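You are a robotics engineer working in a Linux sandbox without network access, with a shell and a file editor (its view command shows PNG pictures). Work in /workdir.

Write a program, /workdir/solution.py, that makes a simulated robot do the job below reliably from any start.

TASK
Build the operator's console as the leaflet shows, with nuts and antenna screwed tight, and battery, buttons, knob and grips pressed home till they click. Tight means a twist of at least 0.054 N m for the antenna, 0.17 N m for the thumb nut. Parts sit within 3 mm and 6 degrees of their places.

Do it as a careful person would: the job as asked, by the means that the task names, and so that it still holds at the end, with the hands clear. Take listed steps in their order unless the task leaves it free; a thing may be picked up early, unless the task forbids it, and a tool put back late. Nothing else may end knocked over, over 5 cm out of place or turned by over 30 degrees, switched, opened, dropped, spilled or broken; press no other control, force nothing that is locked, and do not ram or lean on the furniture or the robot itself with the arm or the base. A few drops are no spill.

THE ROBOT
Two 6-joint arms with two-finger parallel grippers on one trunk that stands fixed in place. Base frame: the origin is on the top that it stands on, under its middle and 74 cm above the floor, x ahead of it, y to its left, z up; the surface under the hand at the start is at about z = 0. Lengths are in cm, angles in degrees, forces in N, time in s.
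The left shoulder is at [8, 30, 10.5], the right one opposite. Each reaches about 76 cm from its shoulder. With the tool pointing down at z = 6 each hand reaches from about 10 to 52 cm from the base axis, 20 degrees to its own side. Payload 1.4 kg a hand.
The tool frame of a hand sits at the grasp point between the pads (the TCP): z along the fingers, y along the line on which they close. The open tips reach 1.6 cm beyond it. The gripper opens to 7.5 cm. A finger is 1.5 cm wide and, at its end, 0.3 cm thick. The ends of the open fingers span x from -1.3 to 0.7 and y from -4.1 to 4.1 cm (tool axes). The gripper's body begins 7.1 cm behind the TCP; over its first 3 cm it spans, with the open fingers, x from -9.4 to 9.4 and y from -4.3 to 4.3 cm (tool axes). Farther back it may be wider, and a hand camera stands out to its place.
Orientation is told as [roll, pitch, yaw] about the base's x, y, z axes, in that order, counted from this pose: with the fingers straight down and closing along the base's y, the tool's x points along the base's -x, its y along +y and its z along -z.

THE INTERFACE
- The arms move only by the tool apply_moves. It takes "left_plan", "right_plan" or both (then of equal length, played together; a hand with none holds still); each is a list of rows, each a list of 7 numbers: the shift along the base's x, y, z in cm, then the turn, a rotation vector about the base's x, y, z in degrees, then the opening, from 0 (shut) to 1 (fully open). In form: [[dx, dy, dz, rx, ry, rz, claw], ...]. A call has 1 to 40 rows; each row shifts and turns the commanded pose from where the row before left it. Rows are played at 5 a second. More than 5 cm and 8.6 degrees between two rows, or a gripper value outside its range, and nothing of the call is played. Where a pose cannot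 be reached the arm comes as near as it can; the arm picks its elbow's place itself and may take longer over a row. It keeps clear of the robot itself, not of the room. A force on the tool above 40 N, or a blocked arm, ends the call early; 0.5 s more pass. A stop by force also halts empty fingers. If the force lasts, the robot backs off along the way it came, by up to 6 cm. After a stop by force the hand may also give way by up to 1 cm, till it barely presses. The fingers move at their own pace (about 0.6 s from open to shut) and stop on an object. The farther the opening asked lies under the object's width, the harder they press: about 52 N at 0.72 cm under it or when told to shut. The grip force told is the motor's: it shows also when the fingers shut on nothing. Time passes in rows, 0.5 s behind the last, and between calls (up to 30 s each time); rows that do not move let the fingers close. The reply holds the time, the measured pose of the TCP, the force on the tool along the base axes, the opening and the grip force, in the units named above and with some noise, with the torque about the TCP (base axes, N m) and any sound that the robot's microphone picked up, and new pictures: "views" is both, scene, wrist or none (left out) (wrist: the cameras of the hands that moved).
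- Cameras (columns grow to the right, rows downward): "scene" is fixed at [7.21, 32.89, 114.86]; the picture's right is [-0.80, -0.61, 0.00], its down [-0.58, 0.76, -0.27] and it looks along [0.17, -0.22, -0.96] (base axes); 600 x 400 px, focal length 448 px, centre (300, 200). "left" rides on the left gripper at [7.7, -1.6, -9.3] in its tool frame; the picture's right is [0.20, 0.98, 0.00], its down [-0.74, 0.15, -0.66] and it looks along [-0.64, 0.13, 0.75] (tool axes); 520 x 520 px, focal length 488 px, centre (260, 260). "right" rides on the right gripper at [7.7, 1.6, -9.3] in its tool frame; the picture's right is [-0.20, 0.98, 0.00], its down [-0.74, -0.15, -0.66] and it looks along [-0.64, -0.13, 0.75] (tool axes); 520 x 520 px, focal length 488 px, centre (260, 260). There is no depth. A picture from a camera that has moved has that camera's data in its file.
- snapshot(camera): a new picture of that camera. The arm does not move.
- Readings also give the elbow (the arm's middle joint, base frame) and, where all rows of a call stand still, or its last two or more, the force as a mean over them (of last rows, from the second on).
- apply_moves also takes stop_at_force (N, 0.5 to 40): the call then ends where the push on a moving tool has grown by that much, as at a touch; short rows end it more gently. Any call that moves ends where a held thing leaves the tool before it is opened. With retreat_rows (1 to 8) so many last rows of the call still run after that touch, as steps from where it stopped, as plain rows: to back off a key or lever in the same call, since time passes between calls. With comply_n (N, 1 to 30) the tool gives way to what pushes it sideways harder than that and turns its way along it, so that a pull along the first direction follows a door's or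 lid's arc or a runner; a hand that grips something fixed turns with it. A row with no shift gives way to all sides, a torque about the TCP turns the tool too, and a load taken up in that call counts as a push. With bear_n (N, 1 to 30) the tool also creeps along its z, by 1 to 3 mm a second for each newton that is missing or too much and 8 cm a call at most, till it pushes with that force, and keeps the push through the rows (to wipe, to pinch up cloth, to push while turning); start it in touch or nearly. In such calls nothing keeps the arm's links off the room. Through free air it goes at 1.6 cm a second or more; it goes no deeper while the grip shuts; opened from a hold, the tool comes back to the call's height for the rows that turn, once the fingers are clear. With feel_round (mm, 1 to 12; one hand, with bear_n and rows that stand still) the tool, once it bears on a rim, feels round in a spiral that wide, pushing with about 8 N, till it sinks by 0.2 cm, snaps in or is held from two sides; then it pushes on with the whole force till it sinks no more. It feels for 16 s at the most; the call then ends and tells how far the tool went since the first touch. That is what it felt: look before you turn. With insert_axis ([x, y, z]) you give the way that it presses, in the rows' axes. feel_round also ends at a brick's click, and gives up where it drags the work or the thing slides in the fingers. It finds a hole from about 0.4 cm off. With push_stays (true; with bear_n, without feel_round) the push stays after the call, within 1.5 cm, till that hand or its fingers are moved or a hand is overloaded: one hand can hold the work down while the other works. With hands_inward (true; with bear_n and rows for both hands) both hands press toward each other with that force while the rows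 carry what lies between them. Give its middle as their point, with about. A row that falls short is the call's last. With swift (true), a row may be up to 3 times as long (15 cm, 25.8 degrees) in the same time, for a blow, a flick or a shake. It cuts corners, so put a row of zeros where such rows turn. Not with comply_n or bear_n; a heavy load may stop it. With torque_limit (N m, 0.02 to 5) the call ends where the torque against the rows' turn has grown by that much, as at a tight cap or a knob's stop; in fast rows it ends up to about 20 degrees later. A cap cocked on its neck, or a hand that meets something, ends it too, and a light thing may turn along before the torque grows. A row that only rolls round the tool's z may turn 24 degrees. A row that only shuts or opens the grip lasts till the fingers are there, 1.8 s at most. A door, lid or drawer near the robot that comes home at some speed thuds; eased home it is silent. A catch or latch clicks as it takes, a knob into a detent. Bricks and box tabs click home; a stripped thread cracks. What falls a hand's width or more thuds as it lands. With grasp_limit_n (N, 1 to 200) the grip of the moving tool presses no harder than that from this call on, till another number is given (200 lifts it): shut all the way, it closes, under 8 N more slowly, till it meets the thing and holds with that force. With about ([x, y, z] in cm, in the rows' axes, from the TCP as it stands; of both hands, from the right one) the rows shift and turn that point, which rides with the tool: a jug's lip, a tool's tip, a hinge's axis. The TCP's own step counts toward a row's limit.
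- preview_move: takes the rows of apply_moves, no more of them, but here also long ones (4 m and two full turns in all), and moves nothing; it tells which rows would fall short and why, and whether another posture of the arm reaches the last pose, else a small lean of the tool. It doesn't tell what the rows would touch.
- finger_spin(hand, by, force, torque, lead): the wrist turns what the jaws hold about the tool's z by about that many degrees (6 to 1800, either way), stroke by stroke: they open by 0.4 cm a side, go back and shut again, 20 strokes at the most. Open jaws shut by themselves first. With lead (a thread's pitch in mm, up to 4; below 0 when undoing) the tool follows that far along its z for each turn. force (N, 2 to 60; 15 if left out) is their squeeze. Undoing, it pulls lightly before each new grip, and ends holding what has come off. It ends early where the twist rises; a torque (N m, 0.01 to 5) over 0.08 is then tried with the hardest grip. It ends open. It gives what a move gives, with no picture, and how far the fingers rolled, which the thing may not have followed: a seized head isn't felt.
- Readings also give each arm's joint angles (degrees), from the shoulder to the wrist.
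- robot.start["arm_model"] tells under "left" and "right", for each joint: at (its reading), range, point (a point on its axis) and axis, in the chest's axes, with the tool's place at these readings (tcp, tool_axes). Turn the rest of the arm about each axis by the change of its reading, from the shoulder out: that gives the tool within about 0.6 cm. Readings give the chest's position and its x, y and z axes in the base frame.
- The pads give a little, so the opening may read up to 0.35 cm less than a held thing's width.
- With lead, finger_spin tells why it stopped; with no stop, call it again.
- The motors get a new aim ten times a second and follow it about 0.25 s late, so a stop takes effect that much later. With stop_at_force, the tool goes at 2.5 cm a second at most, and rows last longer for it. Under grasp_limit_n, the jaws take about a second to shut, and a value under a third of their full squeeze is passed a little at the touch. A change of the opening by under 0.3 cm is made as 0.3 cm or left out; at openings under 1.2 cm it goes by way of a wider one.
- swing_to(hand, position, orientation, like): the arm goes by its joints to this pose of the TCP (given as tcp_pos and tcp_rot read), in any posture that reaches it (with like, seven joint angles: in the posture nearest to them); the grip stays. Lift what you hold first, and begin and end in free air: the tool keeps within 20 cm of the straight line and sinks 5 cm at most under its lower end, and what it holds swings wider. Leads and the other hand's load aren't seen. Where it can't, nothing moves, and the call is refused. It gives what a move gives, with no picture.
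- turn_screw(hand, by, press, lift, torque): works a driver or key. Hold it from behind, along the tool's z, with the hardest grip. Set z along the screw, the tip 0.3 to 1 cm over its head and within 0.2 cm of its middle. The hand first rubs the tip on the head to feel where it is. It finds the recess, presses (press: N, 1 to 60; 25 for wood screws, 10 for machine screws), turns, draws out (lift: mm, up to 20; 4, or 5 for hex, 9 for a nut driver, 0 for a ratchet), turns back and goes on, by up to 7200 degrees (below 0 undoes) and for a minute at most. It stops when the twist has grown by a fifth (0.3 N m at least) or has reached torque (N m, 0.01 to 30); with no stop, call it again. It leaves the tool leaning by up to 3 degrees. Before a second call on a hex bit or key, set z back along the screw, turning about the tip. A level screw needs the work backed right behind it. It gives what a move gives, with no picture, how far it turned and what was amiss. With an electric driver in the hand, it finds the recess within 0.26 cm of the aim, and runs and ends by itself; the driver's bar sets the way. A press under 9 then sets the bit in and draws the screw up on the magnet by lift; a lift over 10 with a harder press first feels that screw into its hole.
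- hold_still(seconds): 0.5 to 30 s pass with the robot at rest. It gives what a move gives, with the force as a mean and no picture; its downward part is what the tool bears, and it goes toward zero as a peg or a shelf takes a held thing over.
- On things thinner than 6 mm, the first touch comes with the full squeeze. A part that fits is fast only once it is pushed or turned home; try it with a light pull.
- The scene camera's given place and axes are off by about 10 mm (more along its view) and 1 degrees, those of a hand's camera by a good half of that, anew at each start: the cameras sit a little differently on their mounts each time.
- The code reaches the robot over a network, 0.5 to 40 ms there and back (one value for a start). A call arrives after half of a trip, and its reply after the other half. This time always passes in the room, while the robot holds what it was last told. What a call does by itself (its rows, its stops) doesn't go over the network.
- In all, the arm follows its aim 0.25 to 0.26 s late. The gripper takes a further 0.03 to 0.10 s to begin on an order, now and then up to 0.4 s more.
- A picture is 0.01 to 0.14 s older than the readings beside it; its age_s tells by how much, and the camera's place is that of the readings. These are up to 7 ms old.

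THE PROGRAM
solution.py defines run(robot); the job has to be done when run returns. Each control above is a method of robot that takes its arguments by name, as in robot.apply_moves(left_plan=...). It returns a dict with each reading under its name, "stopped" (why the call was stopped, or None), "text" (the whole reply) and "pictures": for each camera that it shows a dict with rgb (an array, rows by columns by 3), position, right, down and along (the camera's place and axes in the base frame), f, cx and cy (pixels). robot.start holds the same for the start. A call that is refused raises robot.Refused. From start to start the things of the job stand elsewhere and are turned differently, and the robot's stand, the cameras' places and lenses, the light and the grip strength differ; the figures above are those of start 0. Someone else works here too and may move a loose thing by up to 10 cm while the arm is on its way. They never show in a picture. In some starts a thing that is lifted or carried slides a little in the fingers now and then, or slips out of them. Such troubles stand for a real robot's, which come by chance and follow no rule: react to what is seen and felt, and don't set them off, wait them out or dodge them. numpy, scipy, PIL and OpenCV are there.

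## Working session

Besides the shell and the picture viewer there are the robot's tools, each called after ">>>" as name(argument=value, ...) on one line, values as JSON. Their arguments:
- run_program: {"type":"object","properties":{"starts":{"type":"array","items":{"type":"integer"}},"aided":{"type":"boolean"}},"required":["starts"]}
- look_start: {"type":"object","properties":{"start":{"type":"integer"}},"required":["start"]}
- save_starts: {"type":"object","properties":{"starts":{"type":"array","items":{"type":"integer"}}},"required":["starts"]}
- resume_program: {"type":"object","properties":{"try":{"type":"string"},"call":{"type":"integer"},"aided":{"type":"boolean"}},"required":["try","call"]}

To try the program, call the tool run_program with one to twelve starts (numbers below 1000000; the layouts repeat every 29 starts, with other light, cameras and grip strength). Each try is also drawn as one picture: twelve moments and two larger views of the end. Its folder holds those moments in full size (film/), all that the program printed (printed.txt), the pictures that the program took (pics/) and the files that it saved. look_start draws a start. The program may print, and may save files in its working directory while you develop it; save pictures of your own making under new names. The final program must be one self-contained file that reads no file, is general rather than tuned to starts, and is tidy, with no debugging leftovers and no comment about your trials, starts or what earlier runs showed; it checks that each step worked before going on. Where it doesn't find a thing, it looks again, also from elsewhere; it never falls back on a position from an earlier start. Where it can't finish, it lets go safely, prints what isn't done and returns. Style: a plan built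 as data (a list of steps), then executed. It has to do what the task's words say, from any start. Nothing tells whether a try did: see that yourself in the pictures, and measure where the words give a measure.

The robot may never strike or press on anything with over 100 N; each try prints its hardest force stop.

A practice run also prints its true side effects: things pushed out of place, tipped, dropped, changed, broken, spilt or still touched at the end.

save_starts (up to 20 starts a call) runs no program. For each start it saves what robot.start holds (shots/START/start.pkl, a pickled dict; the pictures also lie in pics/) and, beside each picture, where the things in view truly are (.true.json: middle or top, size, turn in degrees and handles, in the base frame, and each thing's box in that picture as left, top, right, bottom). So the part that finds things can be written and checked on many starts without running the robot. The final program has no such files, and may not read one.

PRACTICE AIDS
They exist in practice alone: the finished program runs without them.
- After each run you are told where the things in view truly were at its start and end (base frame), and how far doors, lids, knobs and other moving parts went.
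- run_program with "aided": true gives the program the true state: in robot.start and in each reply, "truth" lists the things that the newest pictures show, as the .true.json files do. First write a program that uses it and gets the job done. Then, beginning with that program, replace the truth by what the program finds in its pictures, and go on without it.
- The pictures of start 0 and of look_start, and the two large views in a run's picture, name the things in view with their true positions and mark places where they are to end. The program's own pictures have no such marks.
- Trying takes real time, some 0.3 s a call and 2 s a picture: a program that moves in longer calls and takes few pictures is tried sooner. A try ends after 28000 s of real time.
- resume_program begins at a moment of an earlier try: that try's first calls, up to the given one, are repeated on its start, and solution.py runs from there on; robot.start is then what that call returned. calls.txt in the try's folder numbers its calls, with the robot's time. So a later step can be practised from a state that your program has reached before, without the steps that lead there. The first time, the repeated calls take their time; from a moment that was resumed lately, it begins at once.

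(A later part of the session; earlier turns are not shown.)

```bash
cd /workdir; cat src/b_parts.py src/c_vision.py
```

```text
# ----------------------------------------------------------------------------------------------
# The things on the table. The console's axes: x to the operator's right, y to the back, z up
# ----------------------------------------------------------------------------------------------

TABLE, SHADE, HOLE = (85, 112, 132), (44, 58, 70), (12, 12, 12)
BLACK, RUBBER, WHITE, PAPER = (29, 31, 32), (58, 63, 64), (150, 154, 152), (160, 163, 160)
GREY, LIP, BEIGE, STEEL, TIN = (102, 104, 102), (126, 128, 127), (133, 133, 122), (100, 118, 130), (118, 117, 110)
GREEN, YELLOW, BLUE, RED, ORANGE = (26, 82, 44), (152, 122, 20), (27, 62, 122), (128, 32, 29), (140, 65, 23)
BRASS, KNURL, RESIN, SCREEN, LIME = (114, 86, 19), (76, 76, 42), (17, 46, 26), (79, 93, 77), (115, 142, 12)

FLOOR, STANDOFF, POCKET, RIM, FACE, STEM, STUD, STICK = 0.7, 1.2, 1.5, 4.0, 4.4, 5.3, 5.4, 7.9
STICKS = [(-8.0, -4.0), (8.0, -4.0)]
STUDS = [(-10.8, 0.6), (10.8, 0.6)]
PINS = [(4.2, 1.8), (-4.2, -1.5)]
KEYS = {"green": (GREEN, (-4.05, -4.3)), "yellow": (YELLOW, (-1.35, -4.3)),
        "blue": (BLUE, (1.35, -4.3)), "white": (WHITE, (4.05, -4.3))}
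BATTERY, RADIO, DIAL, STOP = (-8.0, 4.2), (7.8, 4.4), (-2.8, 4.5), (2.6, 4.4)
PAINT = 0.004


def ring(colour, outer, inner, middle, z, at):
    return [rod(colour, outer, z, z + PAINT, at), rod(middle, inner, z, z + 2 * PAINT, at)]


def peg(colour, radius, z0, z1, at=(0, 0)):
    return lathe(colour, (radius, z0), (radius, z1 - 0.19), (radius - 0.09, z1), at=at)


def pocket(length, width, at):
    solids = []
    for side in range(4):
        span, breadth = (width, length) if side % 2 else (length, width)
        foot, top = (oblong(0.167, breadth + 0.11) + [span / 2 + gap, 0] for gap in (0.175, 0.27))
        wall = [stack(GREY, [foot, top], [FLOOR, POCKET]), stack(LIP, [top, top], [POCKET, POCKET + PAINT])]
        solids += moved(wall, pose([*at, 0], yaw=90 * side))
    return solids


def case_solids():
    outer, inner = oblong(25, 15, 0.8), oblong(24.2, 14.2)
    corners = (outer[2::6] + outer[3::6]) / 2
    solids = [block(GREY, 24.2, 14.2, 0, FLOOR)]
    for side in range(4):
        after = (side + 1) % 4
        wall = [corners[side], *np.roll(outer, -6 * side, 0)[3:9], corners[after], inner[after], inner[side]]
        solids.append(stack(BEIGE, [wall, wall], [0, RIM]))
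    for at in STICKS:
        solids += pocket(3.4, 3.4, at)
    solids += pocket(3.6, 2.8, RADIO) + pocket(4.4, 2.8, BATTERY)
    solids.append(block(RED, 0.87, 2.55, FLOOR, FLOOR + 0.04, (-9.59, 4.2)))
    solids += [rod(LIP, 0.38, FLOOR, STANDOFF, (x, y)) for x in (-4.2, 4.2) for y in (-5.4, 5.4)]
    solids += [rod(LIP, 0.47, FLOOR, STANDOFF, at) for at in PINS]
    for at in STUDS:
        solids += [rod(GREY, 0.63, FLOOR, RIM, at), rod(WHITE, 0.29, RIM, STUD, at)]
    return solids + moved([block(ORANGE, 20, 1.36, 0, PAINT, (0, 2.11))], pose([0, -7.5, 0], turn([90, 0, 0])))


def board_solids():
    solids = [block(RESIN, 10.4, 12.2, 0, 0.2), block(BLACK, 2.2, 1.95, 0.2, 1.4)]
    solids += [block(WHITE, 0.23, 2.0, 0.2, 2.0, (0.44 * fin - 1.1, 0)) for fin in range(6)]
    for at in PINS:
        solids += ring(BRASS, 0.54, 0.34, SHADE, 0.2, at)
    for at in [at for _, at in KEYS.values()] + [DIAL, STOP]:
        size = 1.97 if at == STOP else 1.36
        solids += [block(BLACK, size, size, 0.2, 2.16, at), peg(STEEL if at == DIAL else WHITE, 0.3, 2.16, 4.1, at)]
    return solids


def panel_solids():
    solids = [block(BLACK, 25, 15, 0, 0.4, corner=0.8), block(BLACK, 5.55, 2.38, 0.4, 1.81),
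              block(SCREEN, 4.83, 1.67, 1.81, 1.81 + PAINT), rod(SHADE, 0.62, 0.4, 0.4 + PAINT, RADIO)]
    for colour, at in KEYS.values():
        solids += ring(colour, 1.228, 0.955, BLACK, 0.4, at)
    solids += ring(WHITE, 1.56, 1.38, BLACK, 0.4, DIAL) + ring(YELLOW, 2.236, 0.836, BLACK, 0.4, STOP)
    solids += [rod(SHADE, 1.03, 0.4, 0.4 + PAINT, at) for at in STICKS]
    return solids + [rod(HOLE, 0.335, 0.4, 0.4 + PAINT, at) for at in STUDS]


def leaflet_solids():
    sheet = [block(PAPER, 42, 29.7, -0.3, 0, (0, 14.85)), block(BLACK, 11.2, 7.9, 0, PAINT, (12, 5.1))]
    return moved(sheet, pose([0, 0, 0.5], turn([58, 0, 0])))


class Kind:
    """A sort of thing: its looks, the turn after which it looks the same, and how it is gripped.

    level is the height at which the pads take it; widths are its sizes there along its y and x.
    bulk stands for it where the hand has to keep clear of it. A soft thing gives in the grip and is held gently.
    tight is the twist (N m) to which a thing has to be screwed.
    """

    def __init__(self, name, solids, period=0, level=None, widths=(), count=1, bulk=None, soft=False, tight=0.0):
        self.name, self.shape, self.period, self.count = name, Shape(solids), period, count
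        self.level, self.widths, self.soft, self.tight = level, widths, soft, tight
        self.bulk = bulk or [solid for solid in solids if np.ptp(solid[0].reshape(-1, 3), axis=0).min() > 0.1]
        self.palette = np.unique(self.shape.colours, axis=0)

    def pinched(self, opening):
        """Its shape between the fingers."""
        share = np.clip((opening + 0.1) / self.widths[0], 0.5, 1)
        return Shape(moved(self.shape.solids, np.diag([1, share, 1, 1]))) if self.soft else self.shape


KINDS = {kind.name: kind for kind in [
    Kind("case", case_solids(), 360),
    Kind("leaflet", leaflet_solids(), 360,
         bulk=[block(PAPER, 43, 18 - y, 0, 3 + 1.75 * y, (0, 8.7 + y / 2)) for y in np.arange(0, 15, 1.5)]),
    Kind("ball in its dish", [lathe(LIME, *dome(3.3, 4.0, 3.3, -48))],
         bulk=[rod(BLACK, 7.4, 0, 2.7), rod(LIME, 3.7, 0, 7.7)]),
    Kind("face panel", panel_solids(), 360, 1.15, (2.38, 5.55)),
    Kind("circuit board", board_solids(), 360, 1.25, (2.0, 2.43)),
    Kind("joystick module", [block(BLACK, 3.4, 3.4, 0, 2.3), lathe(WHITE, (1.22, 2.3), (1.08, 2.85)),
                             peg(STEEL, 0.3, 2.85, 7.2)], 90, 1.85, (3.4, 3.4), count=2),
    Kind("radio module", [block(RESIN, 3.6, 2.8, 0, 0.42), block(STEEL, 3.59, 2.79, 0.42, 2.15),
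                          block(TIN, 3.59, 2.79, 2.15, 2.15 + PAINT), rod(BRASS, 0.405, 2.15, 4.0),
                          peg(BRASS, 0.32, 4.0, 4.6)], 180, 1.8, (2.8, 3.6)),
    Kind("battery", [block(BLUE, 4.4, 2.8, 0, 2.35), block(RED, 1.04, 2.8, 2.35, 2.35 + PAINT, (-1.68, 0))]
         + [block(WHITE, *bar, 2.35, 2.35 + 2 * PAINT, (-1.7, 0)) for bar in ((0.75, 0.26), (0.26, 0.75))],
         360, 1.85, (2.8, 4.4)),
    Kind("antenna", [rod(KNURL, 0.7, 0, 1.79), lathe(BLACK, (0.58, 1.79), (0.485, 5.9), (0.29, 6.2))],
         level=1.2, widths=(1.4,), tight=0.054),
    Kind("dust boot", [rod((44, 48, 51), 1.7, 0, 0.79), rod((55, 59, 62), 1.255, 0.79, 1.31),
                       rod((70, 74, 76), 0.8, 1.31, 1.83), rod(HOLE, 0.33, 1.83, 1.83 + PAINT)],
         level=0.8, widths=(3.4,), count=2, soft=True),
    Kind("stop button", [rod((60, 14, 14), 0.9, 0, 1.02),
                         lathe(RED, (1.59, 1.02), (1.59, 1.86), (1.27, 2.16), (0.87, 2.42), (0.4, 2.58))],
         level=1.3, widths=(3.2,)),
    Kind("ball grip", [lathe(ORANGE, (0.82, 0), *dome(1.34, 1.38, 1.36, -32))], level=1.4, widths=(2.7,), count=2),
    Kind("dial knob", [lathe(STEEL, (1.1, 0), (0.995, 1.8)), rod(TIN, 0.987, 1.8, 1.8 + PAINT)],
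         level=1.1, widths=(2.2,)),
    Kind("thumb nut", [rod(KNURL, 0.62, 0, 0.4), rod(KNURL, 1.08, 0.4, 1.5), *ring(BRASS, 1.08, 0.313, HOLE, 1.5, (0, 0))],
         level=1.05, widths=(2.2,), count=2, tight=0.17),
    *[Kind(name + " button", [lathe(colour, (0.9, 0), (0.84, 1.39))], level=1.0, widths=(1.8,))
      for name, (colour, _) in KEYS.items()]]}

# One finger in the tool's frame, ring by ring from the tip, when the gripper is shut.
FINGER = np.array([[[0.63, 0.0, 1.6], [-0.41, 0.0, 1.55], [-0.16, 0.15, 1.55], [0.695, 0.27, 1.61]],
                   [[0.724, 0.0, 0.1], [-1.59, 0.0, 0.26], [-1.34, 0.15, 0.26], [0.7, 0.75, -1.08]],
                   [[0.647, 0.126, -2.0], [-2.61, 0.07, -0.85], [-2.36, 0.22, -0.85], [0.728, 1.1, -2.0]],
                   [[0.847, 0.385, -5.9], [-5.13, 0.24, -3.64], [-4.88, 0.39, -3.64], [0.69, 2.42, -5.09]],
                   [[0.7, 0.6, -7.5], [-9.4, 0.4, -5.0], [-9.2, 1.0, -5.0], [0.18, 2.44, -7.5]]])
PAD = np.array([0.0, 0.0, 1.0])
WIDEST = 7.5


def fingers(opening):
    return Shape([(((FINGER + [0, opening / 2, 0]) * [1, side, 1])[first:first + 2], BLACK)
                  for side in (1, -1) for first in range(4)])
# ----------------------------------------------------------------------------------------------
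# Vision: the edges that a shape should show are matched to those of a picture
# ----------------------------------------------------------------------------------------------

def hue(colours):
    """Two measures of tint and one of brightness."""
    colours = np.asarray(colours, np.float32)
    logs = np.log(colours + 0.3 * colours.mean(-1, keepdims=True) + 6)
    return np.stack([logs[..., 0] - logs[..., 1], logs[..., 2] - logs[..., 1], logs.mean(-1)], -1)


def likeness(seen, expected):
    seen, expected = hue(seen), hue(expected)
    tint = 0.085 + 0.24 * np.linalg.norm(expected[..., :2], axis=-1)
    gaps = seen - expected
    return np.exp(-0.5 * ((gaps[..., :2] ** 2).sum(-1) / tint ** 2 + (gaps[..., 2] / 0.6) ** 2))


class Picture:
    """A hand camera's picture, balanced on the table's colour. The rows that show the gripper's body are cut off."""

    def __init__(self, data, gain):
        self.smooth = cv2.GaussianBlur(np.asarray(data["rgb"], np.float32)[:-44], (0, 0), 0.7)
        pixels = self.smooth[::4, ::4].reshape(-1, 3)
        tints = hue(pixels * gain)
        for tolerance in (0.125, 0.06):
            table = (np.linalg.norm(tints[:, :2] - hue(TABLE)[:2], axis=1) < tolerance) & (tints[:, 2] > 4.35)
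            if table.mean() > 0.06:
                gain = (TABLE / np.median(pixels[table], axis=0)).astype(np.float32)
                tints = hue(pixels * gain)
        self.gain = gain
        self.smooth *= gain
        self.focal = float(data["f"])
        self.centre = np.array([data["cx"], data["cy"]], float) - 0.5
        self.size = np.array(self.smooth.shape[1::-1])
        self.up = -UP
        self.hand = []

    def project(self, points):
        return self.centre + self.focal * points[..., :2] / np.maximum(points[..., 2:], 0.5)

    def rays(self, pixels):
        pixels = np.asarray(pixels, float)
        return np.concatenate([(pixels - self.centre) / self.focal, np.ones(pixels.shape[:-1] + (1,))], -1)

    def inside(self, pixels, border=4):
        return ((pixels > border) & (pixels < self.size - 1 - border)).all(-1)

    def sample(self, pixels):
        grid = np.ascontiguousarray(pixels, np.float32)
        return cv2.remap(self.smooth, grid, None, cv2.INTER_LINEAR, borderMode=cv2.BORDER_REPLICATE)

    @cached_property
    def bare(self):
        """Where the picture shows the table, lit or in shadow."""
        tints = hue(cv2.GaussianBlur(self.smooth, (0, 0), 1.2)) - hue(TABLE)
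        return (np.linalg.norm(tints[..., :2], axis=-1) < 0.095) & (np.abs(tints[..., 2] + 0.2) < 0.8)

    @cached_property
    def slopes(self):
        half = cv2.pyrDown(self.smooth)
        both = np.dstack([cv2.Sobel(half, cv2.CV_32F, *order, scale=1 / 8) for order in ((1, 0), (0, 1))])
        return np.pad(both / (np.linalg.norm(both, axis=2, keepdims=True) + 4), ((64, 64), (64, 64), (0, 0)))

    def frames(self, shape, frame):
        """The corners of the box in which a shape appears, or None where it is out of view."""
        points = carry(frame, shape.corners)
        flat = self.project(points[points[:, 2] > 2])
        if len(flat) and (flat.max(0) > 0).all() and (flat.min(0) < self.size).all():
            return flat.min(0), flat.max(0)
        return None

    def cover(self, bodies):
        mask = np.zeros(self.size[::-1], np.uint8)
        for shape, frame in bodies:
            for rings, _ in shape.solids:
                flat = np.clip(self.project(carry(frame, rings.reshape(-1, 3))), -5000, 5000)
                cv2.fillConvexPoly(mask, cv2.convexHull(flat.round().astype(np.int32)), 1)
        return mask

    def cast(self, bodies, pixels):
        """Depth, colour, shading and body number of what (shape, pose) pairs would show at the pixels."""
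        depth, owner = np.full(len(pixels), np.inf), np.full(len(pixels), -1)
        colour, shade = np.tile(np.array(TABLE, float), (len(pixels), 1)), np.full((len(pixels), 1), 0.8)
        rays = self.rays(pixels)
        for number, (shape, frame) in enumerate(bodies):
            flat = self.project(carry(frame, shape.corners))
            starts = [span[0] for span in shape.spans]
            low, high = np.minimum.reduceat(flat, starts), np.maximum.reduceat(flat, starts)
            near = ((pixels[:, 0] >= low[:, :1]) & (pixels[:, 0] <= high[:, :1])
                    & (pixels[:, 1] >= low[:, 1:]) & (pixels[:, 1] <= high[:, 1:]))
            normals = shape.normals @ frame[:3, :3].T
            offsets = shape.offsets + normals @ frame[:3, 3]
            light = 0.72 + 0.28 * normals @ self.up
            for solid in np.flatnonzero(near.any(1)):
                _, first, last = shape.spans[solid]
                chosen = np.flatnonzero(near[solid])
                slope = rays[chosen] @ normals[first:last].T
                reach = offsets[first:last] / np.where(slope == 0, 1e-12, slope)
                entries = np.where(slope < 0, reach, 0.0)
                face, entry = entries.argmax(1), entries.max(1)
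                hit = (entry < np.where(slope >= 0, reach, np.inf).min(1)) & (entry < depth[chosen]) & (entry > 0)
                chosen = chosen[hit]
                depth[chosen], owner[chosen] = entry[hit], number
                colour[chosen], shade[chosen, 0] = shape.colours[solid], light[first + face[hit]]
        return depth, colour, shade, owner


class Edges:
    """Points on the visible edges of a shape, each with the change of colour to expect across it."""

    def __init__(self, picture, shape, frame, others=(), most=700):
        facing = shape.normals @ inv(frame)[:3, 3] > shape.offsets
        one, two = facing[shape.edges[:, 2]], facing[shape.edges[:, 3]]
        ends = shape.edges[(one ^ two) | (shape.sharp & one), :2]
        corners = carry(frame, shape.corners)
        ends = ends[(corners[ends, 2] > 2).all(1)]
        flat = picture.project(corners)
        along = flat[ends[:, 1]] - flat[ends[:, 0]]
        lengths = np.linalg.norm(along, axis=1)
        total = np.r_[0, np.cumsum(lengths)]
        marks = np.arange(1.0, total[-1], np.clip(total[-1] / (3 * most), 2.0, 8.0))
        which = np.searchsorted(total, marks) - 1
        share = ((marks - total[which]) / lengths[which])[:, None]
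        ends, across = ends[which], unit(along[which]) @ [[0, 1], [-1, 0]]
        points = corners[ends[:, 0]] * (1 - share) + corners[ends[:, 1]] * share
        pixels = picture.project(points)
        keep = np.flatnonzero(picture.inside(pixels))
        probes = pixels[keep] + across[keep] * np.array([0, 0.8, -0.8])[:, None, None]
        depth, colour, shade, _ = picture.cast([(shape, frame), *others, *picture.hand], probes.reshape(-1, 2))
        depth, (_, one, two) = depth.reshape(3, -1), (colour * shade).reshape(3, -1, 3)
        sides = np.array([one - two, 0.6 * one - two, one - 0.6 * two, 0.33 * one - two, one - 0.33 * two]).transpose(1, 0, 2)
        strength = np.linalg.norm(one - two, axis=1)
        painted = np.linalg.norm(np.subtract(*colour.reshape(3, -1, 3)[1:]), axis=1) > 0
        sides[~painted] = sides[~painted, :1]
        good = np.flatnonzero((depth[0] > points[keep, 2] - 0.08) & (strength > 14)
                              & (depth[1:].min(0) > points[keep, 2] - 0.6))
        good = good[::len(good) // most + 1]
        keep = keep[good]
        self.picture, self.ends, self.share, self.across = picture, ends[keep], share[keep], across[keep]
        self.local, self.pixels = carry(inv(frame), points[keep]), pixels[keep]
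        self.contrasts, self.strength, self.trust = unit(sides[good]), strength[good], 0.3 + 0.7 * painted[good]

    def __len__(self):
        return len(self.pixels)

    def scan(self, reach):
        """Finds the picture's edges of the expected colour change within reach pixels of each point."""
        steps = np.arange(-reach - 1.5, reach + 1.6, 0.5)
        line = self.pixels[:, None] + steps[:, None] * self.across[:, None]
        side = (self.across @ [[0, 1], [-1, 0]])[:, None]
        profile = (self.picture.sample(line + side) + self.picture.sample(line - side)) / 2
        slope = profile[:, 2:] - profile[:, :-2]
        response = (slope @ self.contrasts.swapaxes(1, 2) * [1, 0.8, 0.8, 0.7, 0.7]).max(-1).clip(0)
        response = response ** 3 / ((slope ** 2).sum(-1) + 1e-6)
        left, middle, right = response[:, :-2], response[:, 1:-1], response[:, 2:]
        peak = (middle > left) & (middle >= right) & (middle > 1.5)
        self.offsets = steps[2:-2] + np.where(peak, (left - right) / (4 * (left + right - 2 * middle) - 1e-9), 0)
        self.merit = peak * middle ** 2 / (middle ** 2 + (2.5 + 0.04 * self.strength[:, None]) ** 2)

    def shift(self, frame):
        """How far each point lies across its edge at this pose, and how that changes with a small step."""
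        points = carry(frame, self.local)
        moved_by = ((self.picture.project(points) - self.pixels) * self.across).sum(1)
        pull = np.c_[self.across, -(self.across * points[:, :2]).sum(1) / points[:, 2]]
        pull = (pull * self.picture.focal / points[:, 2:]) @ frame[:3, :3]
        return moved_by, np.c_[pull, np.radians(np.cross(self.local, pull))]

    def match(self, moved_by, spread):
        """The likeliest distance from each point to its edge, and the weight that it deserves."""
        gaps = self.offsets - moved_by[:, None]
        odds = self.merit * np.exp(-0.5 * np.minimum((gaps / spread) ** 2, 60))
        total = odds.sum(1)
        return (odds * gaps).sum(1) / (total + 1e-9), total / (total + 0.3)


class Sight:
    """How much of a shape should be in view, and whether its colours or those of the table are there."""

    def __init__(self, picture, shape, frame, others=()):
        self.share = self.area = self.likeness = self.bare = self.alone = 0.0
        box = picture.frames(shape, frame)
        if box is None:
            return
        low, high = np.maximum(box[0] - 5, -300), np.minimum(box[1] + 5, picture.size + 300)
        grid = low + (high - low) * (np.indices((26, 26)).reshape(2, -1).T + 0.5) / 26
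        depth, colour, shade, owner = picture.cast([(shape, frame)], grid)
        free = picture.inside(grid, 1) & (picture.cast([*others, *picture.hand], grid)[0] >= depth)
        shown, beside = free & (owner == 0), free & (owner < 0)
        if shown.any():
            bare = picture.bare[tuple(np.clip(grid, 0, picture.size - 1).astype(int).T[::-1])]
            self.share, self.area = shown.sum() / (owner == 0).sum(), shown.mean() * np.prod(high - low)
            self.likeness = float(likeness(picture.sample(grid[None, shown])[0], (colour * shade)[shown]).mean())
            self.bare, self.alone = bare[shown].mean(), bare[beside].sum() / max(beside.sum(), 1)


def fit(picture, shape, guess, doubt, others=(), start=None, reach=8):
    """Refines a pose in the camera's frame; doubt is the covariance of the guess, in the shape's axes.

    Returns the pose, the share of the expected edges that were found, and the information gained.
    """
    frame, prior = guess if start is None else start, np.linalg.inv(doubt)
    score, gained = 0.0, np.zeros((6, 6))
    for spreads in (np.geomspace(reach / 1.8, 1.2, 10), [1.3, 1.0, 0.8, 0.8, 0.7, 0.7]):
        edges = Edges(picture, shape, frame, others)
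        if len(edges) < 12:
            return frame, 0.0, np.zeros((6, 6))
        edges.scan(np.ceil(2 * spreads[0]))
        for spread in spreads:
            moved_by, slopes = edges.shift(frame)
            gaps, weights = edges.match(moved_by, spread)
            weighted = slopes.T * weights * edges.trust / (spread ** 2 * (1.5 + len(edges) / 100))
            gained = weighted @ slopes
            step = np.linalg.solve(gained + prior, weighted @ gaps - prior @ step_of(inv(guess) @ frame))
            frame = frame @ nudge(step)
        found = weights * np.exp(-0.5 * (gaps / 0.9) ** 2)
        score = 1.35 * np.average(found, weights=np.minimum(edges.strength, 80) * edges.trust)
    return frame, score, gained


def slide(picture, shape, frame, reach, deep=0.0, others=()):
    """Shifts a pose by up to reach pixels across the line of sight and deep cm along it, to where it matches best."""
    edges = Edges(picture, shape, frame, others, most=160)
    if len(edges) < 12:
        return frame, 0.0
    span, middle = int(min(reach / 2 + 1, 63)), carry(frame, edges.local.mean(0))
    wanted = (edges.across[:, :, None] * edges.contrasts[:, :1]).reshape(-1, 6)
    wanted = (wanted * np.sqrt(edges.trust[:, None])).astype(np.float32)
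    count = int(deep / norm(middle) * norm(edges.pixels.std(0)) / 3 + 0.5)
    results = []
    for depth in np.arange(-count, count + 1) * deep / (count + 0.5):
        trial = pose(unit(middle) * depth) @ frame
        pixels = np.clip(picture.project(carry(trial, edges.local)), 0, picture.size - 1)
        votes = np.zeros((2 * span + 1, 2 * span + 1), np.float32)
        for (column, row), change in zip(np.round(pixels / 2).astype(int) + 64, wanted):
            window = picture.slopes[row - span:row + span + 1, column - span:column + span + 1]
            votes += np.maximum(window @ change, 0) ** 2
        row, column = np.unravel_index(votes.argmax(), votes.shape)
        target = picture.rays(picture.project(middle) + 2.0 * np.array([column - span, row - span]))
        swing = np.degrees(np.cross(unit(middle), unit(target)))
        results.append((pose(axes=turn(swing)) @ trial, votes.max() / (edges.trust.sum() + 10)))
    return max(results, key=lambda result: result[1])
```

```bash
cd /workdir; ls runs | tail -14; cat st.sh nt.sh go.sh; cat sheet.py lk.py; cat tr.py
```

```text
029_start8
029_start9
030_start1
030_start11
030_start16
030_start17
030_start2
030_start22
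030_start23
030_start25
030_start3
030_start6
030_start7
030_start9
#!/bin/bash
# st.sh RUN k [pattern] [max] : notes of step k
awk "/CHECKPOINT $2 /,/CHECKPOINT $(($2+1)) /" runs/$1/notes.txt | grep -E "${3:-PLAN|GRIP|SUNK|PUSH|GAUGE|SLID|DONE|TROUBLE|TEXT|STOPPED|REFUSED|Error|NO VIEW}" | sed 's/  */ /g; s/\[ /[/g; s/-0\. /0 /g; s/-0\.\]/0]/g' | cut -c1-${W:-140} | head -${4:-30}
#!/bin/bash
# nt.sh RUN [pattern] : condensed notes
grep -E "${2:-PLAN|GRIP|SUNK|PUSH|TRUTH|SPUN|DONE|TROUBLE|TEXT|STOPPED|Error}" runs/$1/notes.txt | sed 's/  */ /g; s/\[ /[/g' | cut -c1-${W:-170}
#!/bin/bash
# go.sh [RUN k [UPTO]] : build, fresh or resuming
cd /workdir
if [ -n "$1" ] && [ "$1" != "-" ]; then sed -i "1s/.*/RESUME=('$1',$2);UPTO=${3:-19}/" x_run.py; grep "CHECKPOINT $2 " runs/$1/notes.txt; else sed -i "1s/.*/RESUME=None;UPTO=${2:-19}/" x_run.py; fi
python build.py x_run.py && python -m py_compile solution.py
import sys,cv2,numpy as np,glob
# sheet.py RUN scale n1 n2 ... [RUN2 n...] : overlay pictures side by side
run=sys.argv[1];ims=[]
sc=float(sys.argv[2])
for n in sys.argv[3:]:
    if 'start' in n: run=n;continue
    im=cv2.imread((f'/workdir/scratch/{run[2:]}' if run[:2]=='s/' else f'/workdir/runs/{run}')+f'/looks/{int(n):04d}.jpg')
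    if im is None: print('no',n);continue
    im=cv2.resize(im,None,fx=sc,fy=sc,interpolation=cv2.INTER_AREA);cv2.putText(im,n,(5,20),0,.7,(255,255,255),2);ims.append(im)
k=min(len(ims),int(1600/ims[0].shape[1]))
while len(ims)%k: ims.append(ims[0]*0)
cv2.imwrite('/workdir/tmp/s.png',np.vstack([np.hstack(ims[i:i+k]) for i in range(0,len(ims),k)]))
# lk.py RUN half call... : raw (top) and overlay (bottom) crops round the fingertips -> tmp/c.png
import sys,pickle,cv2,numpy as np
run=sys.argv[1];h=int(sys.argv[2]);calls=list(map(int,sys.argv[3:]))
f=open(f'/workdir/runs/{run}/log.pkl','rb');n=int(open(f'/workdir/runs/{run}/notes.txt').read(12)[1:].split()[0]);P={}
while True:
    try: name,k,r=pickle.load(f)
    except EOFError: break
    for c,p in r['pictures'].items():
        if c!='scene' and n in calls: P[n]=p['png']
    n+=1
cols=[];S=min(400,1500//len(calls))
for n in calls:
    y0,y1,x0,x1=max(0,245-h),min(476,245+h),max(0,260-h),260+h
    im=cv2.imdecode(P[n],1)[y0:y1,x0:x1];im=(255*np.clip(im/200,0,1)**0.6).astype(np.uint8)
    ov=cv2.imread(f'/workdir/runs/{run}/looks/{n:04d}.jpg');ov=np.zeros_like(im) if ov is None else ov[2*y0:2*y1,2*x0:2*x1]
    col=np.vstack([cv2.resize(i,(S,S*(y1-y0)//(x1-x0)),interpolation=cv2.INTER_AREA if i.shape[1]>S else cv2.INTER_CUBIC) for i in (im,ov)]);cv2.putText(col,str(n),(4,16),0,.55,(255,255,0),1);cols.append(col)
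cv2.imwrite('/workdir/tmp/c.png',np.hstack(cols))
# tr.py RUN pattern call... : truth at calls
import sys,pickle,re
run=sys.argv[1];pat=sys.argv[2];calls=list(map(int,sys.argv[3:]))
f=open(f'/workdir/runs/{run}/log.pkl','rb');n=int(open(f'/workdir/runs/{run}/notes.txt').read(12)[1:].split()[0])
while True:
    try: name,k,r=pickle.load(f)
    except EOFError: break
    if n in calls:
        print(n,name,'; '.join(f"{t['name'][:9]} {t['centre']} y{t.get('yaw')} t{t.get('tilt')} {t['foot_top_z']}" for t in r.get('truth') or [] if re.search(pat,t['name'])),[r.get(s+'_force') for s in ('left','right')] if 'force' in pat else '')
    n+=1
    if n>max(calls): break
```

```bash
cd /workdir; for r in runs/030_*; do echo == $r; ./nt.sh $(basename $r) 'TROUBLE|NO VIEW' | cut -c1-110 | head -30; done
```

```text
== runs/030_start1
[140 243s] TROUBLE the hand cannot get there with this grip
[276 422s] TROUBLE the fingers have not taken the thumb nut properly
[677 1101s] TROUBLE the fingers have not taken the antenna properly
[686 1115s] TROUBLE the fingers have not taken the antenna properly
[699 1134s] TROUBLE the fingers have not taken the antenna properly
[703 1142s] TROUBLE something is in the way of the antenna
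[822 1349s] TROUBLE the green button is not where it was
[825 1361s] TROUBLE the green button is not where it was
[827 1364s] TROUBLE something is in the way of the green button
[844 1386s] TROUBLE the fingers have not taken the green button properly
[860 1410s] TROUBLE the hand does not get down
[863 1421s] TROUBLE the green button is not where it was
[867 1433s] TROUBLE the green button is not where it was
[869 1437s] TROUBLE something is in the way of the green button
== runs/030_start11
[154 217s] TROUBLE the radio module is not where it was
[565 923s] NO VIEW [17. 27. 0.]
[575 950s] NO VIEW [17. -27. 0.]
[734 1003s] TROUBLE the arm cannot get there
== runs/030_start16
[117 197s] TROUBLE the circuit board is not where it was
[788 1282s] TROUBLE the fingers have not taken the white button properly
[822 1333s] TROUBLE the stop button is not where it was
[832 1354s] TROUBLE stopped in row 17 (left hand): the force on the tool passed its limit at 40 N (the reading
[873 1401s] TROUBLE the fingers have not taken the stop button properly
[1139 1712s] TROUBLE the fingers have not taken the ball grip properly
[1169 1785s] NO VIEW [17. 27. 0.]
[1169 1785s] NO VIEW [8. 45. 0.]
[1179 1810s] NO VIEW [17. -27. 0.]
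[1262 1873s] TROUBLE the fingers have not taken the ball grip properly
[1328 1889s] TROUBLE the arm cannot get there
[1401 1906s] TROUBLE the fingers have not taken the ball grip properly
[1497 1939s] TROUBLE the fingers have not taken the ball grip properly
[1581 1952s] TROUBLE stopped in row 15 (right hand): the arm was blocked (arm near the robot's body); the comm
[1667 1970s] TROUBLE the fingers have not taken the ball grip properly
[1811 2001s] TROUBLE the fingers have not taken the ball grip properly
== runs/030_start17
[913 1429s] TROUBLE the dust boot is not down on its seat
== runs/030_start2
[764 1197s] TROUBLE the fingers have missed the antenna
[781 1235s] TROUBLE stopped in row 18 (right hand): the force on the tool passed its limit at 40 N (the readin
[987 1541s] TROUBLE the fingers have not taken the yellow button properly
[998 1554s] TROUBLE the fingers have not taken the yellow button properly
[1080 1657s] TROUBLE the part has moved in the fingers
== runs/030_start22
[9 22s] NO VIEW [13. 50. 0.]
[77 162s] NO VIEW [7.58 -22.92 0. ]
[83 181s] NO VIEW [17. 27. 0.]
[83 181s] NO VIEW [8. 45. 0.]
[91 210s] NO VIEW [17. -27. 0.]
[91 210s] NO VIEW [8. -45. 0.]
[94 217s] NO VIEW [7.42 -21.88 0. ]
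[94 217s] NO VIEW [7.37 -38.29 0. ]
[116 284s] TROUBLE the joystick module is nowhere to be seen
[116 284s] NO VIEW [7.42 -36.76 0. ]
[139 346s] NO VIEW [7.22 -39.43 0. ]
[139 346s] NO VIEW [7.37 -21.87 0. ]
[145 365s] NO VIEW [17. 27. 0.]
[154 398s] NO VIEW [17. -27. 0.]
[154 398s] NO VIEW [8. -45. 0.]
[157 404s] NO VIEW [7.44 -21.9 0. ]
[159 415s] NO VIEW [7.37 -38.27 0. ]
[180 474s] TROUBLE the joystick module is nowhere to be seen
[180 474s] NO VIEW [7.39 -36.68 0. ]
[204 539s] NO VIEW [7.35 -38.41 0. ]
[210 558s] NO VIEW [17. 27. 0.]
[219 591s] NO VIEW [17. -27. 0.]
[219 591s] NO VIEW [8. -45. 0.]
[222 597s] NO VIEW [7.44 -21.87 0. ]
[224 608s] NO VIEW [7.38 -38.26 0. ]
[245 667s] TROUBLE the joystick module is nowhere to be seen
[245 667s] NO VIEW [7.44 -31.9 0. ]
[269 731s] NO VIEW [7.31 -38.71 0. ]
[275 751s] NO VIEW [17. 27. 0.]
== runs/030_start23
[907 1439s] TROUBLE the dial knob is not where it was
== runs/030_start25
[127 205s] TROUBLE the fingers have not taken the battery properly
[172 263s] TROUBLE stopped in row 6 (right hand): the held thing left the tool; the commanded pose is now the 
[214 319s] TROUBLE the face panel is not where it was
[326 468s] TROUBLE the face panel is not down on its seat
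[328 474s] TROUBLE the face panel is not where it was
[337 501s] TROUBLE no grip suits the face panel
[339 505s] TROUBLE no grip suits the face panel
[341 510s] TROUBLE no grip suits the face panel
[343 514s] TROUBLE no grip suits the face panel
[345 518s] TROUBLE no grip suits the face panel
== runs/030_start3
[206 307s] TROUBLE the face panel is not where it was
[279 412s] TROUBLE the face panel is not down on its seat
[281 419s] TROUBLE the face panel is not where it was
[311 501s] NO VIEW [17. 27. 0.]
[317 518s] NO VIEW [17. -27. 0.]
[342 589s] TROUBLE no grip suits the face panel
[344 594s] TROUBLE no grip suits the face panel
[346 598s] TROUBLE no grip suits the face panel
[348 602s] TROUBLE no grip suits the face panel
[350 606s] TROUBLE no grip suits the face panel
== runs/030_start6
[186 291s] TROUBLE the face panel is not where it was
[189 304s] TROUBLE the face panel is not where it was
[473 725s] TROUBLE the arm cannot get there
[542 826s] TROUBLE the thumb nut does not go in
[1031 1560s] TROUBLE the arm cannot get there
== runs/030_start7
[760 1217s] TROUBLE the yellow button is not where it was
[790 1305s] NO VIEW [17. 27. 0.]
[797 1330s] NO VIEW [17. -27. 0.]
[822 1401s] TROUBLE the yellow button is nowhere to be seen
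[849 1486s] NO VIEW [17. 27. 0.]
[856 1511s] NO VIEW [17. -27. 0.]
[881 1583s] TROUBLE the yellow button is nowhere to be seen
[907 1659s] NO VIEW [17. 27. 0.]
[914 1684s] NO VIEW [17. -27. 0.]
[939 1754s] TROUBLE the yellow button is nowhere to be seen
[966 1839s] NO VIEW [17. 27. 0.]
== runs/030_start9
[52 113s] TROUBLE the joystick module is not where it was
[67 143s] TROUBLE the arm cannot get there
[228 370s] TROUBLE the fingers have not taken the face panel properly
[928 1463s] TROUBLE the fingers have not taken the dial knob properly
[943 1479s] TROUBLE the fingers have not taken the dial knob properly
```

```bash
cd /workdir; sed -n '/^\[757 /,/^\[763 /p' runs/030_start7/notes.txt | sed 's/  */ /g' | cut -c1-170 | head -40; echo; grep -n "yellow" runs/030_start7/notes.txt | sed 's/  */ /g' | cut -c1-170 | head -12
```

```text
15:[1 3s] blob 423 [ 51.32 -17.98] [('thumb nut', '0.52 0.86 0.43'), ('yellow button', '0.43 0.74 0.53')]
31:[4 11s] blob 1203 [24.56 5.36] [('thumb nut', '0.59 0.79 1.00'), ('yellow button', '0.19 0.27 1.00'), ('radio module', '0.02 0.19 1.00')]
67:[8 23s] blob 845 [32.87 28.97] [('yellow button', '0.60 0.76 1.00'), ('thumb nut', '0.31 0.73 1.00'), ('radio module', '0.02 0.17 1.00')]
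68:[8 23s] FOUND yellow button [ 32.86 28.74 -15.55] False
69:[8 23s] track yellow button 0.00 edges 0.74 like 0.79 surprise 0.08 share 1.00 bare 0.00 [0. 0.02 0. ] True
71:[8 23s] LOOK left [31.28 22.51 21.44] seen ['face panel', 'joystick module', 'dial knob', 'white button', 'yellow button']
74:[9 25s] track yellow button 0.00 edges 0.75 like 0.88 surprise 1.84 share 1.00 bare 0.00 [ 0.03 0.07 -0.31] True
80:[9 25s] LOOK left [24.84 28.31 15.96] seen ['dial knob', 'yellow button', 'white button']
114:[14 48s] blob 1275 [ 52.24 -20.05] [('thumb nut', '0.63 0.91 1.00'), ('yellow button', '0.39 0.51 1.00'), ('radio module', '0.02 0.16 0.93')]
316:[62 117s] blob 594 [ 52.5 -19.81] [('yellow button', '0.30 0.65 0.50'), ('thumb nut', '0.10 0.72 0.59'), ('radio module', '0.07 0.17 0.74')]
660:[154 240s] blob 527 [ 52.11 -18.47] [('yellow button', '0.32 0.66 0.49'), ('thumb nut', '0.32 0.90 0.39')]
2781:[717 1169s] blob 6007 [ 62.39 -49.24] [('ball in its dish', '0.28 0.52 0.42'), ('dial knob', '0.12 0.49 1.00'), ('yellow button', '0.06 0.23 0.84')]
```

```bash
cd /workdir; grep -n "joystick" runs/030_start22/notes.txt | grep -E "blob|FOUND|PLAN|DONE" | sed 's/  */ /g' | cut -c1-190 | head -24
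```

```text
34:[1 2s] blob 7576 [ 56.08 -35.53] [('joystick module', '0.14 0.31 0.60'), ('white button', '0.08 0.40 1.00'), ('radio module', '0.08 0.27 0.99')]
114:[10 24s] blob 21087 [21.36 67.9 ] [('radio module', '0.03 0.27 1.00'), ('radio module', '0.03 0.28 1.00'), ('joystick module', '0.03 0.37 1.00')]
141:[13 40s] blob 740 [ 25.2 -25.47] [('joystick module', '0.27 0.66 0.16'), ('joystick module', '0.26 0.67 0.15'), ('joystick module', '0.15 0.45 0.21')]
150:[15 45s] blob 3211 [ 7.76 -23.83] [('joystick module', '0.14 0.33 0.84'), ('dust boot', '0.09 0.18 0.84'), ('joystick module', '0.07 0.16 0.74')]
154:[15 45s] blob 1877 [ 25.3 -26.64] [('white button', '0.47 0.56 0.50'), ('joystick module', '0.39 0.71 0.65'), ('dial knob', '0.37 0.82 0.69')]
184:[17 50s] blob 1848 [ 52.14 -34.87] [('joystick module', '0.20 0.47 0.40'), ('antenna', '0.16 0.33 0.91'), ('radio module', '0.09 0.39 0.73')]
192:[18 53s] blob 2598 [ 24.88 -26.41] [('joystick module', '0.47 0.67 1.00'), ('joystick module', '0.39 0.58 1.00'), ('white button', '0.37 0.45 1.00')]
193:[18 53s] FOUND joystick module [ 25.2 -26.48 -30.14] False
195:[18 53s] blob 863 [ 31.34 -42.72] [('antenna', '0.38 0.86 0.86'), ('joystick module', '0.05 0.34 0.60'), ('dust boot', '0.03 0.14 0.91')]
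206:[19 56s] blob 708 [ 6.83 -20.59] [('joystick module', '0.27 0.45 0.28'), ('joystick module', '0.17 0.31 0.32'), ('dust boot', '0.15 0.25 0.61')]
213:[20 58s] blob 4907 [ 6.27 -35.96] [('joystick module', '0.17 0.27 0.43'), ('joystick module', '0.12 0.22 0.84'), ('joystick module', '0.11 0.20 0.78')]
239:[25 69s] PLAN joystick module 4.91 right [ 25.25 -26.5 ] lean [-0. -0.] None 1.80
335:[56 107s] DONE joystick module
460:[69 143s] blob 3517 [ 7.9 -24.1] [('joystick module', '0.14 0.31 0.88'), ('dust boot', '0.07 0.16 0.89'), ('circuit board', '0.06 0.44 0.22')]
476:[71 148s] blob 4230 [ 60.44 -35.93] [('ball in its dish', '0.10 0.36 0.50'), ('antenna', '0.08 0.25 1.00'), ('joystick module', '0.08 0.26 0.86')]
495:[73 152s] blob 664 [ 7.14 -20.79] [('joystick module', '0.28 0.45 0.28'), ('joystick module', '0.18 0.32 0.33'), ('dust boot', '0.15 0.24 0.58')]
503:[74 155s] blob 4742 [ 6.15 -35.92] [('joystick module', '0.14 0.24 0.68'), ('dust boot', '0.11 0.14 0.86'), ('joystick module', '0.09 0.14 0.37')]
519:[76 160s] blob 746 [ 33.33 -54.07] [('dust boot', '0.63 0.81 0.27'), ('joystick module', '0.38 0.66 0.24'), ('joystick module', '0.27 0.48 0.23')]
537:[79 172s] blob 758 [ 36.85 -15.78] [('dust boot', '0.08 0.29 1.00'), ('joystick module', '0.05 0.38 0.99'), ('joystick module', '0.04 0.36 0.98')]
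611:[87 201s] blob 965 [16.65 11.35] [('dial knob', '0.45 0.77 0.62'), ('dust boot', '0.35 0.62 0.50'), ('joystick module', '0.09 0.47 0.37')]
618:[88 203s] blob 1802 [24.67 -0.27] [('dial knob', '0.19 0.43 0.65'), ('dust boot', '0.12 0.39 0.64'), ('joystick module', '0.11 0.35 0.32')]
619:[88 203s] blob 1339 [ 8.02 -21.88] [('joystick module', '0.24 0.48 0.56'), ('dust boot', '0.14 0.24 0.72'), ('antenna', '0.13 0.22 1.00')]
620:[88 203s] blob 1048 [ 24.95 -13.96] [('white button', '0.40 0.44 0.97'), ('dial knob', '0.28 0.37 0.95'), ('joystick module', '0.09 0.28 0.68')]
655:[92 213s] blob 2406 [ 6.92 -38.26] [('joystick module', '0.18 0.37 0.81'), ('joystick module', '0.18 0.33 0.81'), ('circuit board', '0.12 0.49 0.12')]
```

```bash
cd /workdir; grep -E "^\[(75[5-9]|76[0-3]) " runs/030_start7/notes.txt | sed 's/  */ /g' | cut -c1-170 | head -40; grep -E "LOOK left" runs/030_start22/notes.txt | sed 's/  */ /g' | cut -c1-150 | head -12;  grep -E "^\[([3-9]|1[0-1]) .*blob" runs/030_start22/notes.txt | sed 's/  */ /g' | cut -c1-170
```

```text
[755 1205s] TEXT apply_moves ['heard: snap']
[755 1205s] PUSH 8 [-0.01 -0.02 -0.09 -1.03 0. 30.53] [0.3, -0.9, 13.7]
[755 1205s] TRUTH green button [27.2 -7.9 5.2] 140.00 tilt 1 foot [4.5, 6.0]
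[758 1209s] late [-0. -0.53 0.54 0.71 0. -0. ] way [-1 -1 -1 1 0 -1]
[758 1209s] track face panel 0.00 edges 0.81 like 0.84 surprise 1.40 share 0.56 bare 0.01 [ 0.04 -0. 0.01] True
[758 1209s] track circuit board 0.00 edges 0.57 like 0.36 surprise 2.11 share 0.02 bare 0.00 [-0.03 -0.02 0.02] True
[758 1209s] track joystick module 0.00 edges 0.57 like 0.44 surprise 0.73 share 0.07 bare 0.15 [ 0.01 0.01 -0.01] True
[758 1209s] track thumb nut 0.00 edges 0.85 like 0.73 surprise 4.32 share 0.71 bare 0.00 [0.05 0.09 0.27] True
[758 1209s] track thumb nut 0.00 edges 0.79 like 0.46 surprise 7.50 share 1.00 bare 0.00 [-0.17 -0.02 -0.21] True
[758 1209s] blob 220 [ 15.71 -26.87] []
[758 1209s] blob 134 [ 42.33 -31.02] []
[758 1209s] LOOK right [27.65 -7.71 12.94] seen ['face panel', 'circuit board', 'joystick module', 'thumb nut', 'thumb nut']
[758 1209s] GAUGE green button edges 0.78 like 0.73 surprise 0.66 share 1.00 [ 0.07 -0.02 -0.17 0.61 -0.38 -0.01]
[758 1209s] TRUTH green button [27.2 -7.9 5.3] 140.00 tilt 0 foot [4.6, 6.0]
[758 1209s] DONE green button
[758 1209s] CHECKPOINT 10 call 758
[758 1209s] PLAN yellow button 9.89 left [32.02 27.76] lean [-0. -0.] None 1.80
[759 1213s] late [-0.61 -0.01 0.36 -0.34 -0.31 0.87] way [ 1 -1 1 1 1 -1]
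[760 1217s] late [ 0.01 0.38 -0.17 -0.57 -0.58 0.15] way [ 1 1 1 -1 -1 -1]
[760 1217s] track yellow button 0.00 edges 0.80 like 0.14 surprise 1.81 share 1.00 bare 0.01 [ 0.05 -0.1 -0.24] False
[760 1217s] track yellow button 0.70 edges 0.79 like 0.14 surprise 2.07 share 1.00 bare 0.01 [ 0.06 -0.1 -0.25] False
[760 1217s] track white button 0.00 edges 0.74 like 0.01 surprise 1.18 share 1.00 bare 0.01 [ 0.02 -0.01 0.04] False
[760 1217s] track white button 0.70 edges 0.73 like 0.01 surprise 1.01 share 1.00 bare 0.01 [ 0.02 -0.02 0.03] False
[760 1217s] blob 182059 [32.01 23.82] []
[760 1217s] LOOK left [32.12 27.59 8.53] seen []
[760 1217s] TROUBLE the yellow button is not where it was
[761 1219s] late [0. 0. 0.28 0.63 0. 0. ] way [ 0 1 -1 1 0 0]
[761 1219s] track face panel 0.00 edges 0.92 like 0.02 surprise 0.12 share 0.28 bare 0.88 [-0.03 -0. -0.01] False
[761 1219s] track dust boot 0.00 edges 0.87 like 0.01 surprise 0.92 share 0.65 bare 0.45 [ 0.03 -0.15 0.01] False
[761 1219s] track dust boot 0.70 edges 0.88 like 0.01 surprise 0.10 share 0.65 bare 0.45 [ 0.04 -0.21 -0.02] False
[761 1219s] track thumb nut 0.00 edges 0.84 like 0.08 surprise 2.35 share 1.00 bare 0.00 [ 0.22 -0.31 0.15] False
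[761 1219s] track white button 0.00 edges 0.80 like 0.00 surprise 2.16 share 1.00 bare 0.03 [-0.08 0.04 0.14] False
[761 1219s] track white button 0.70 edges 0.81 like 0.00 surprise 0.96 share 1.00 bare 0.03 [-0.08 0.04 0.15] False
[761 1219s] blob 176387 [33.03 20.03] [('blue button', '0.01 0.48 1.00')]
[761 1219s] blob 884 [ 33.03 -10.96] [('yellow button', '0.19 0.58 1.00')]
[761 1219s] blob 344 [ 39. -11.48] []
[761 1219s] blob 223 [ 38.26 -17.47] []
[761 1219s] LOOK left [32.29 27.55 15. ] seen []
[762 1222s] late [ 0.1 -1.32 0.48 -1. 0.72 0.07] way [ 1 -1 1 -1 1 -1]
[762 1222s] track white button 0.00 edges 0.89 like 0.00 surprise 5.46 share 1.00 bare 0.00 [0.06 0.12 0.49] False
[0 0s] LOOK left [39.84 29.34 11.12] seen []
[4 10s] LOOK left [30.9 10.54 21.95] seen []
[5 12s] LOOK left [13.9 12.64 16.97] seen []
[6 15s] LOOK left [46. 10.21 22.03] seen []
[7 18s] LOOK left [45.72 23.38 22.03] seen []
[8 20s] LOOK left [31.8 22.28 22.31] seen []
[9 22s] LOOK left [25.67 28.24 16.43] seen []
[10 24s] LOOK left [27.77 33.76 18.46] seen []
[11 31s] LOOK left [42.61 37.2 15.02] seen []
[58 114s] LOOK left [30.41 10.46 22.78] seen ['joystick module']
[59 117s] LOOK left [13.24 13.18 22.95] seen ['joystick module']
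[60 120s] LOOK left [45.89 10.14 21.87] seen []
[4 10s] blob 114966 [30.34 9.05] []
[4 10s] blob 1461 [43.68 24.82] [('yellow button', '0.21 0.45 0.76'), ('ball in its dish', '0.05 0.34 0.40')]
[4 10s] blob 556 [35.44 8.39] []
[4 10s] blob 401 [39.55 25.35] [('blue button', '0.13 0.39 0.75')]
[5 12s] blob 178199 [12.68 10.58] [('blue button', '0.02 0.13 1.00'), ('battery', '0.01 0.10 1.00'), ('battery', '0.01 0.10 1.00')]
[5 12s] blob 1805 [24.47 2.62] [('radio module', '0.24 0.83 0.27'), ('radio module', '0.20 0.62 0.47'), ('white button', '0.14 0.46 0.50')]
[6 15s] blob 104143 [47.36 7.53] [('face panel', '0.00 0.11 0.97'), ('face panel', '0.00 0.09 0.97')]
[6 15s] blob 3034 [62.23 -3.63] []
[6 15s] blob 2926 [44.67 24.3 ] [('ball in its dish', '0.10 0.41 0.61'), ('thumb nut', '0.05 0.15 1.00'), ('antenna', '0.02 0.30 0.67')]
[6 15s] blob 2669 [62.58 5.59] []
[6 15s] blob 2259 [29.33 12.53] [('battery', '0.25 0.58 0.60'), ('blue button', '0.16 0.36 0.77'), ('battery', '0.04 0.35 0.79')]
[6 15s] blob 1897 [56.57 14.91] []
[6 15s] blob 1727 [58.74 2.03] [('dial knob', '0.12 0.67 1.00'), ('radio module', '0.06 0.46 0.99'), ('radio module', '0.04 0.41 0.94')]
[6 15s] blob 1539 [57.54 -5.08] []
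[6 15s] blob 1226 [57.43 2.17] []
[6 15s] blob 861 [60.42 1.23] []
[6 15s] blob 430 [39.42 25.07] [('blue button', '0.14 0.41 0.69')]
[6 15s] blob 381 [60.45 -4.86] [('thumb nut', '0.02 0.46 0.99')]
[6 15s] blob 226 [50.05 24.52] []
[7 18s] blob 91518 [49.09 18.22] [('dial knob', '0.00 0.44 1.00')]
[7 18s] blob 33967 [43.71 41.07] []
[7 18s] blob 3701 [44.84 24.66] [('antenna', '0.02 0.65 1.00'), ('dial knob', '0.01 0.49 1.00')]
[7 18s] blob 2401 [49.09 33.3 ] [('dial knob', '0.14 0.74 1.00')]
[7 18s] blob 2015 [47.59 29.32] []
[7 18s] blob 1316 [38.07 9.61] []
[7 18s] blob 697 [39.6 33.24] []
[7 18s] blob 626 [55.81 23.21] []
[7 18s] blob 470 [43.57 33.48] []
[7 18s] blob 369 [39.68 24.79] []
[7 18s] blob 249 [54.93 32.58] []
[7 18s] blob 248 [50.16 22.39] []
[7 18s] blob 238 [39.58 35.82] []
[7 18s] blob 224 [43.63 35.39] []
[7 18s] blob 215 [46.32 35.3 ] []
[7 18s] blob 163 [51.77 35.1 ] []
[7 18s] blob 153 [50.16 24.46] []
[7 18s] blob 152 [44.85 24.68] []
[7 18s] blob 146 [49.03 35.21] []
[7 18s] blob 132 [43.55 33.43] []
[7 18s] blob 129 [48.96 33.27] []
[7 18s] blob 126 [46.27 33.35] []
[7 18s] blob 125 [51.62 33.18] []
[8 20s] blob 144493 [31.42 24.06] [('dial knob', '0.01 1.02 1.00'), ('radio module', '0.00 0.29 1.00'), ('radio module', '0.00 0.27 1.00')]
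[8 20s] blob 2762 [44.54 24.86] [('dial knob', '0.03 0.48 0.88')]
[8 20s] blob 1486 [27.31 7.07] []
[8 20s] blob 1404 [48.41 29.89] []
[8 20s] blob 1057 [28.27 23.29] []
[8 20s] blob 652 [39.43 33.73] []
[8 20s] blob 651 [49.23 33.51] []
[8 20s] blob 453 [49.82 25. ] []
[8 20s] blob 334 [39.41 25.36] []
[8 20s] blob 278 [49.69 22.98] []
[8 20s] blob 248 [39.49 36.3 ] []
[8 20s] blob 210 [53.75 23.81] []
[8 20s] blob 206 [27.4 8.42] []
[8 20s] blob 145 [49.69 25.05] []
[8 20s] blob 134 [44.49 25.23] []
[9 22s] blob 172139 [22.11 31.38] []
[9 22s] blob 1854 [28.44 23.25] []
[9 22s] blob 229 [38.77 33.32] []
[10 24s] blob 155109 [30.67 42.59] []
[10 24s] blob 21087 [21.36 67.9 ] [('radio module', '0.03 0.27 1.00'), ('radio module', '0.03 0.28 1.00'), ('joystick module', '0.03 0.37 1.00')]
[10 24s] blob 6309 [45.69 64.71] []
[11 31s] blob 140145 [45.9 47. ] []
[11 31s] blob 9440 [58.64 63.6 ] []
[11 31s] blob 3854 [50.36 32.72] [('dial knob', '0.14 1.02 1.00')]
[11 31s] blob 1605 [40.83 32.93] []
[11 31s] blob 1006 [44.8 33.01] []
[11 31s] blob 552 [40.86 35.46] []
[11 31s] blob 476 [44.95 34.95] []
[11 31s] blob 441 [47.7 34.8] []
[11 31s] blob 333 [44.8 33.02] []
[11 31s] blob 292 [47.56 32.87] []
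[11 31s] blob 289 [50.52 34.66] []
[11 31s] blob 287 [53.34 34.49] []
[11 31s] blob 272 [50.34 32.72] []
[11 31s] blob 244 [53.12 32.59] []
```

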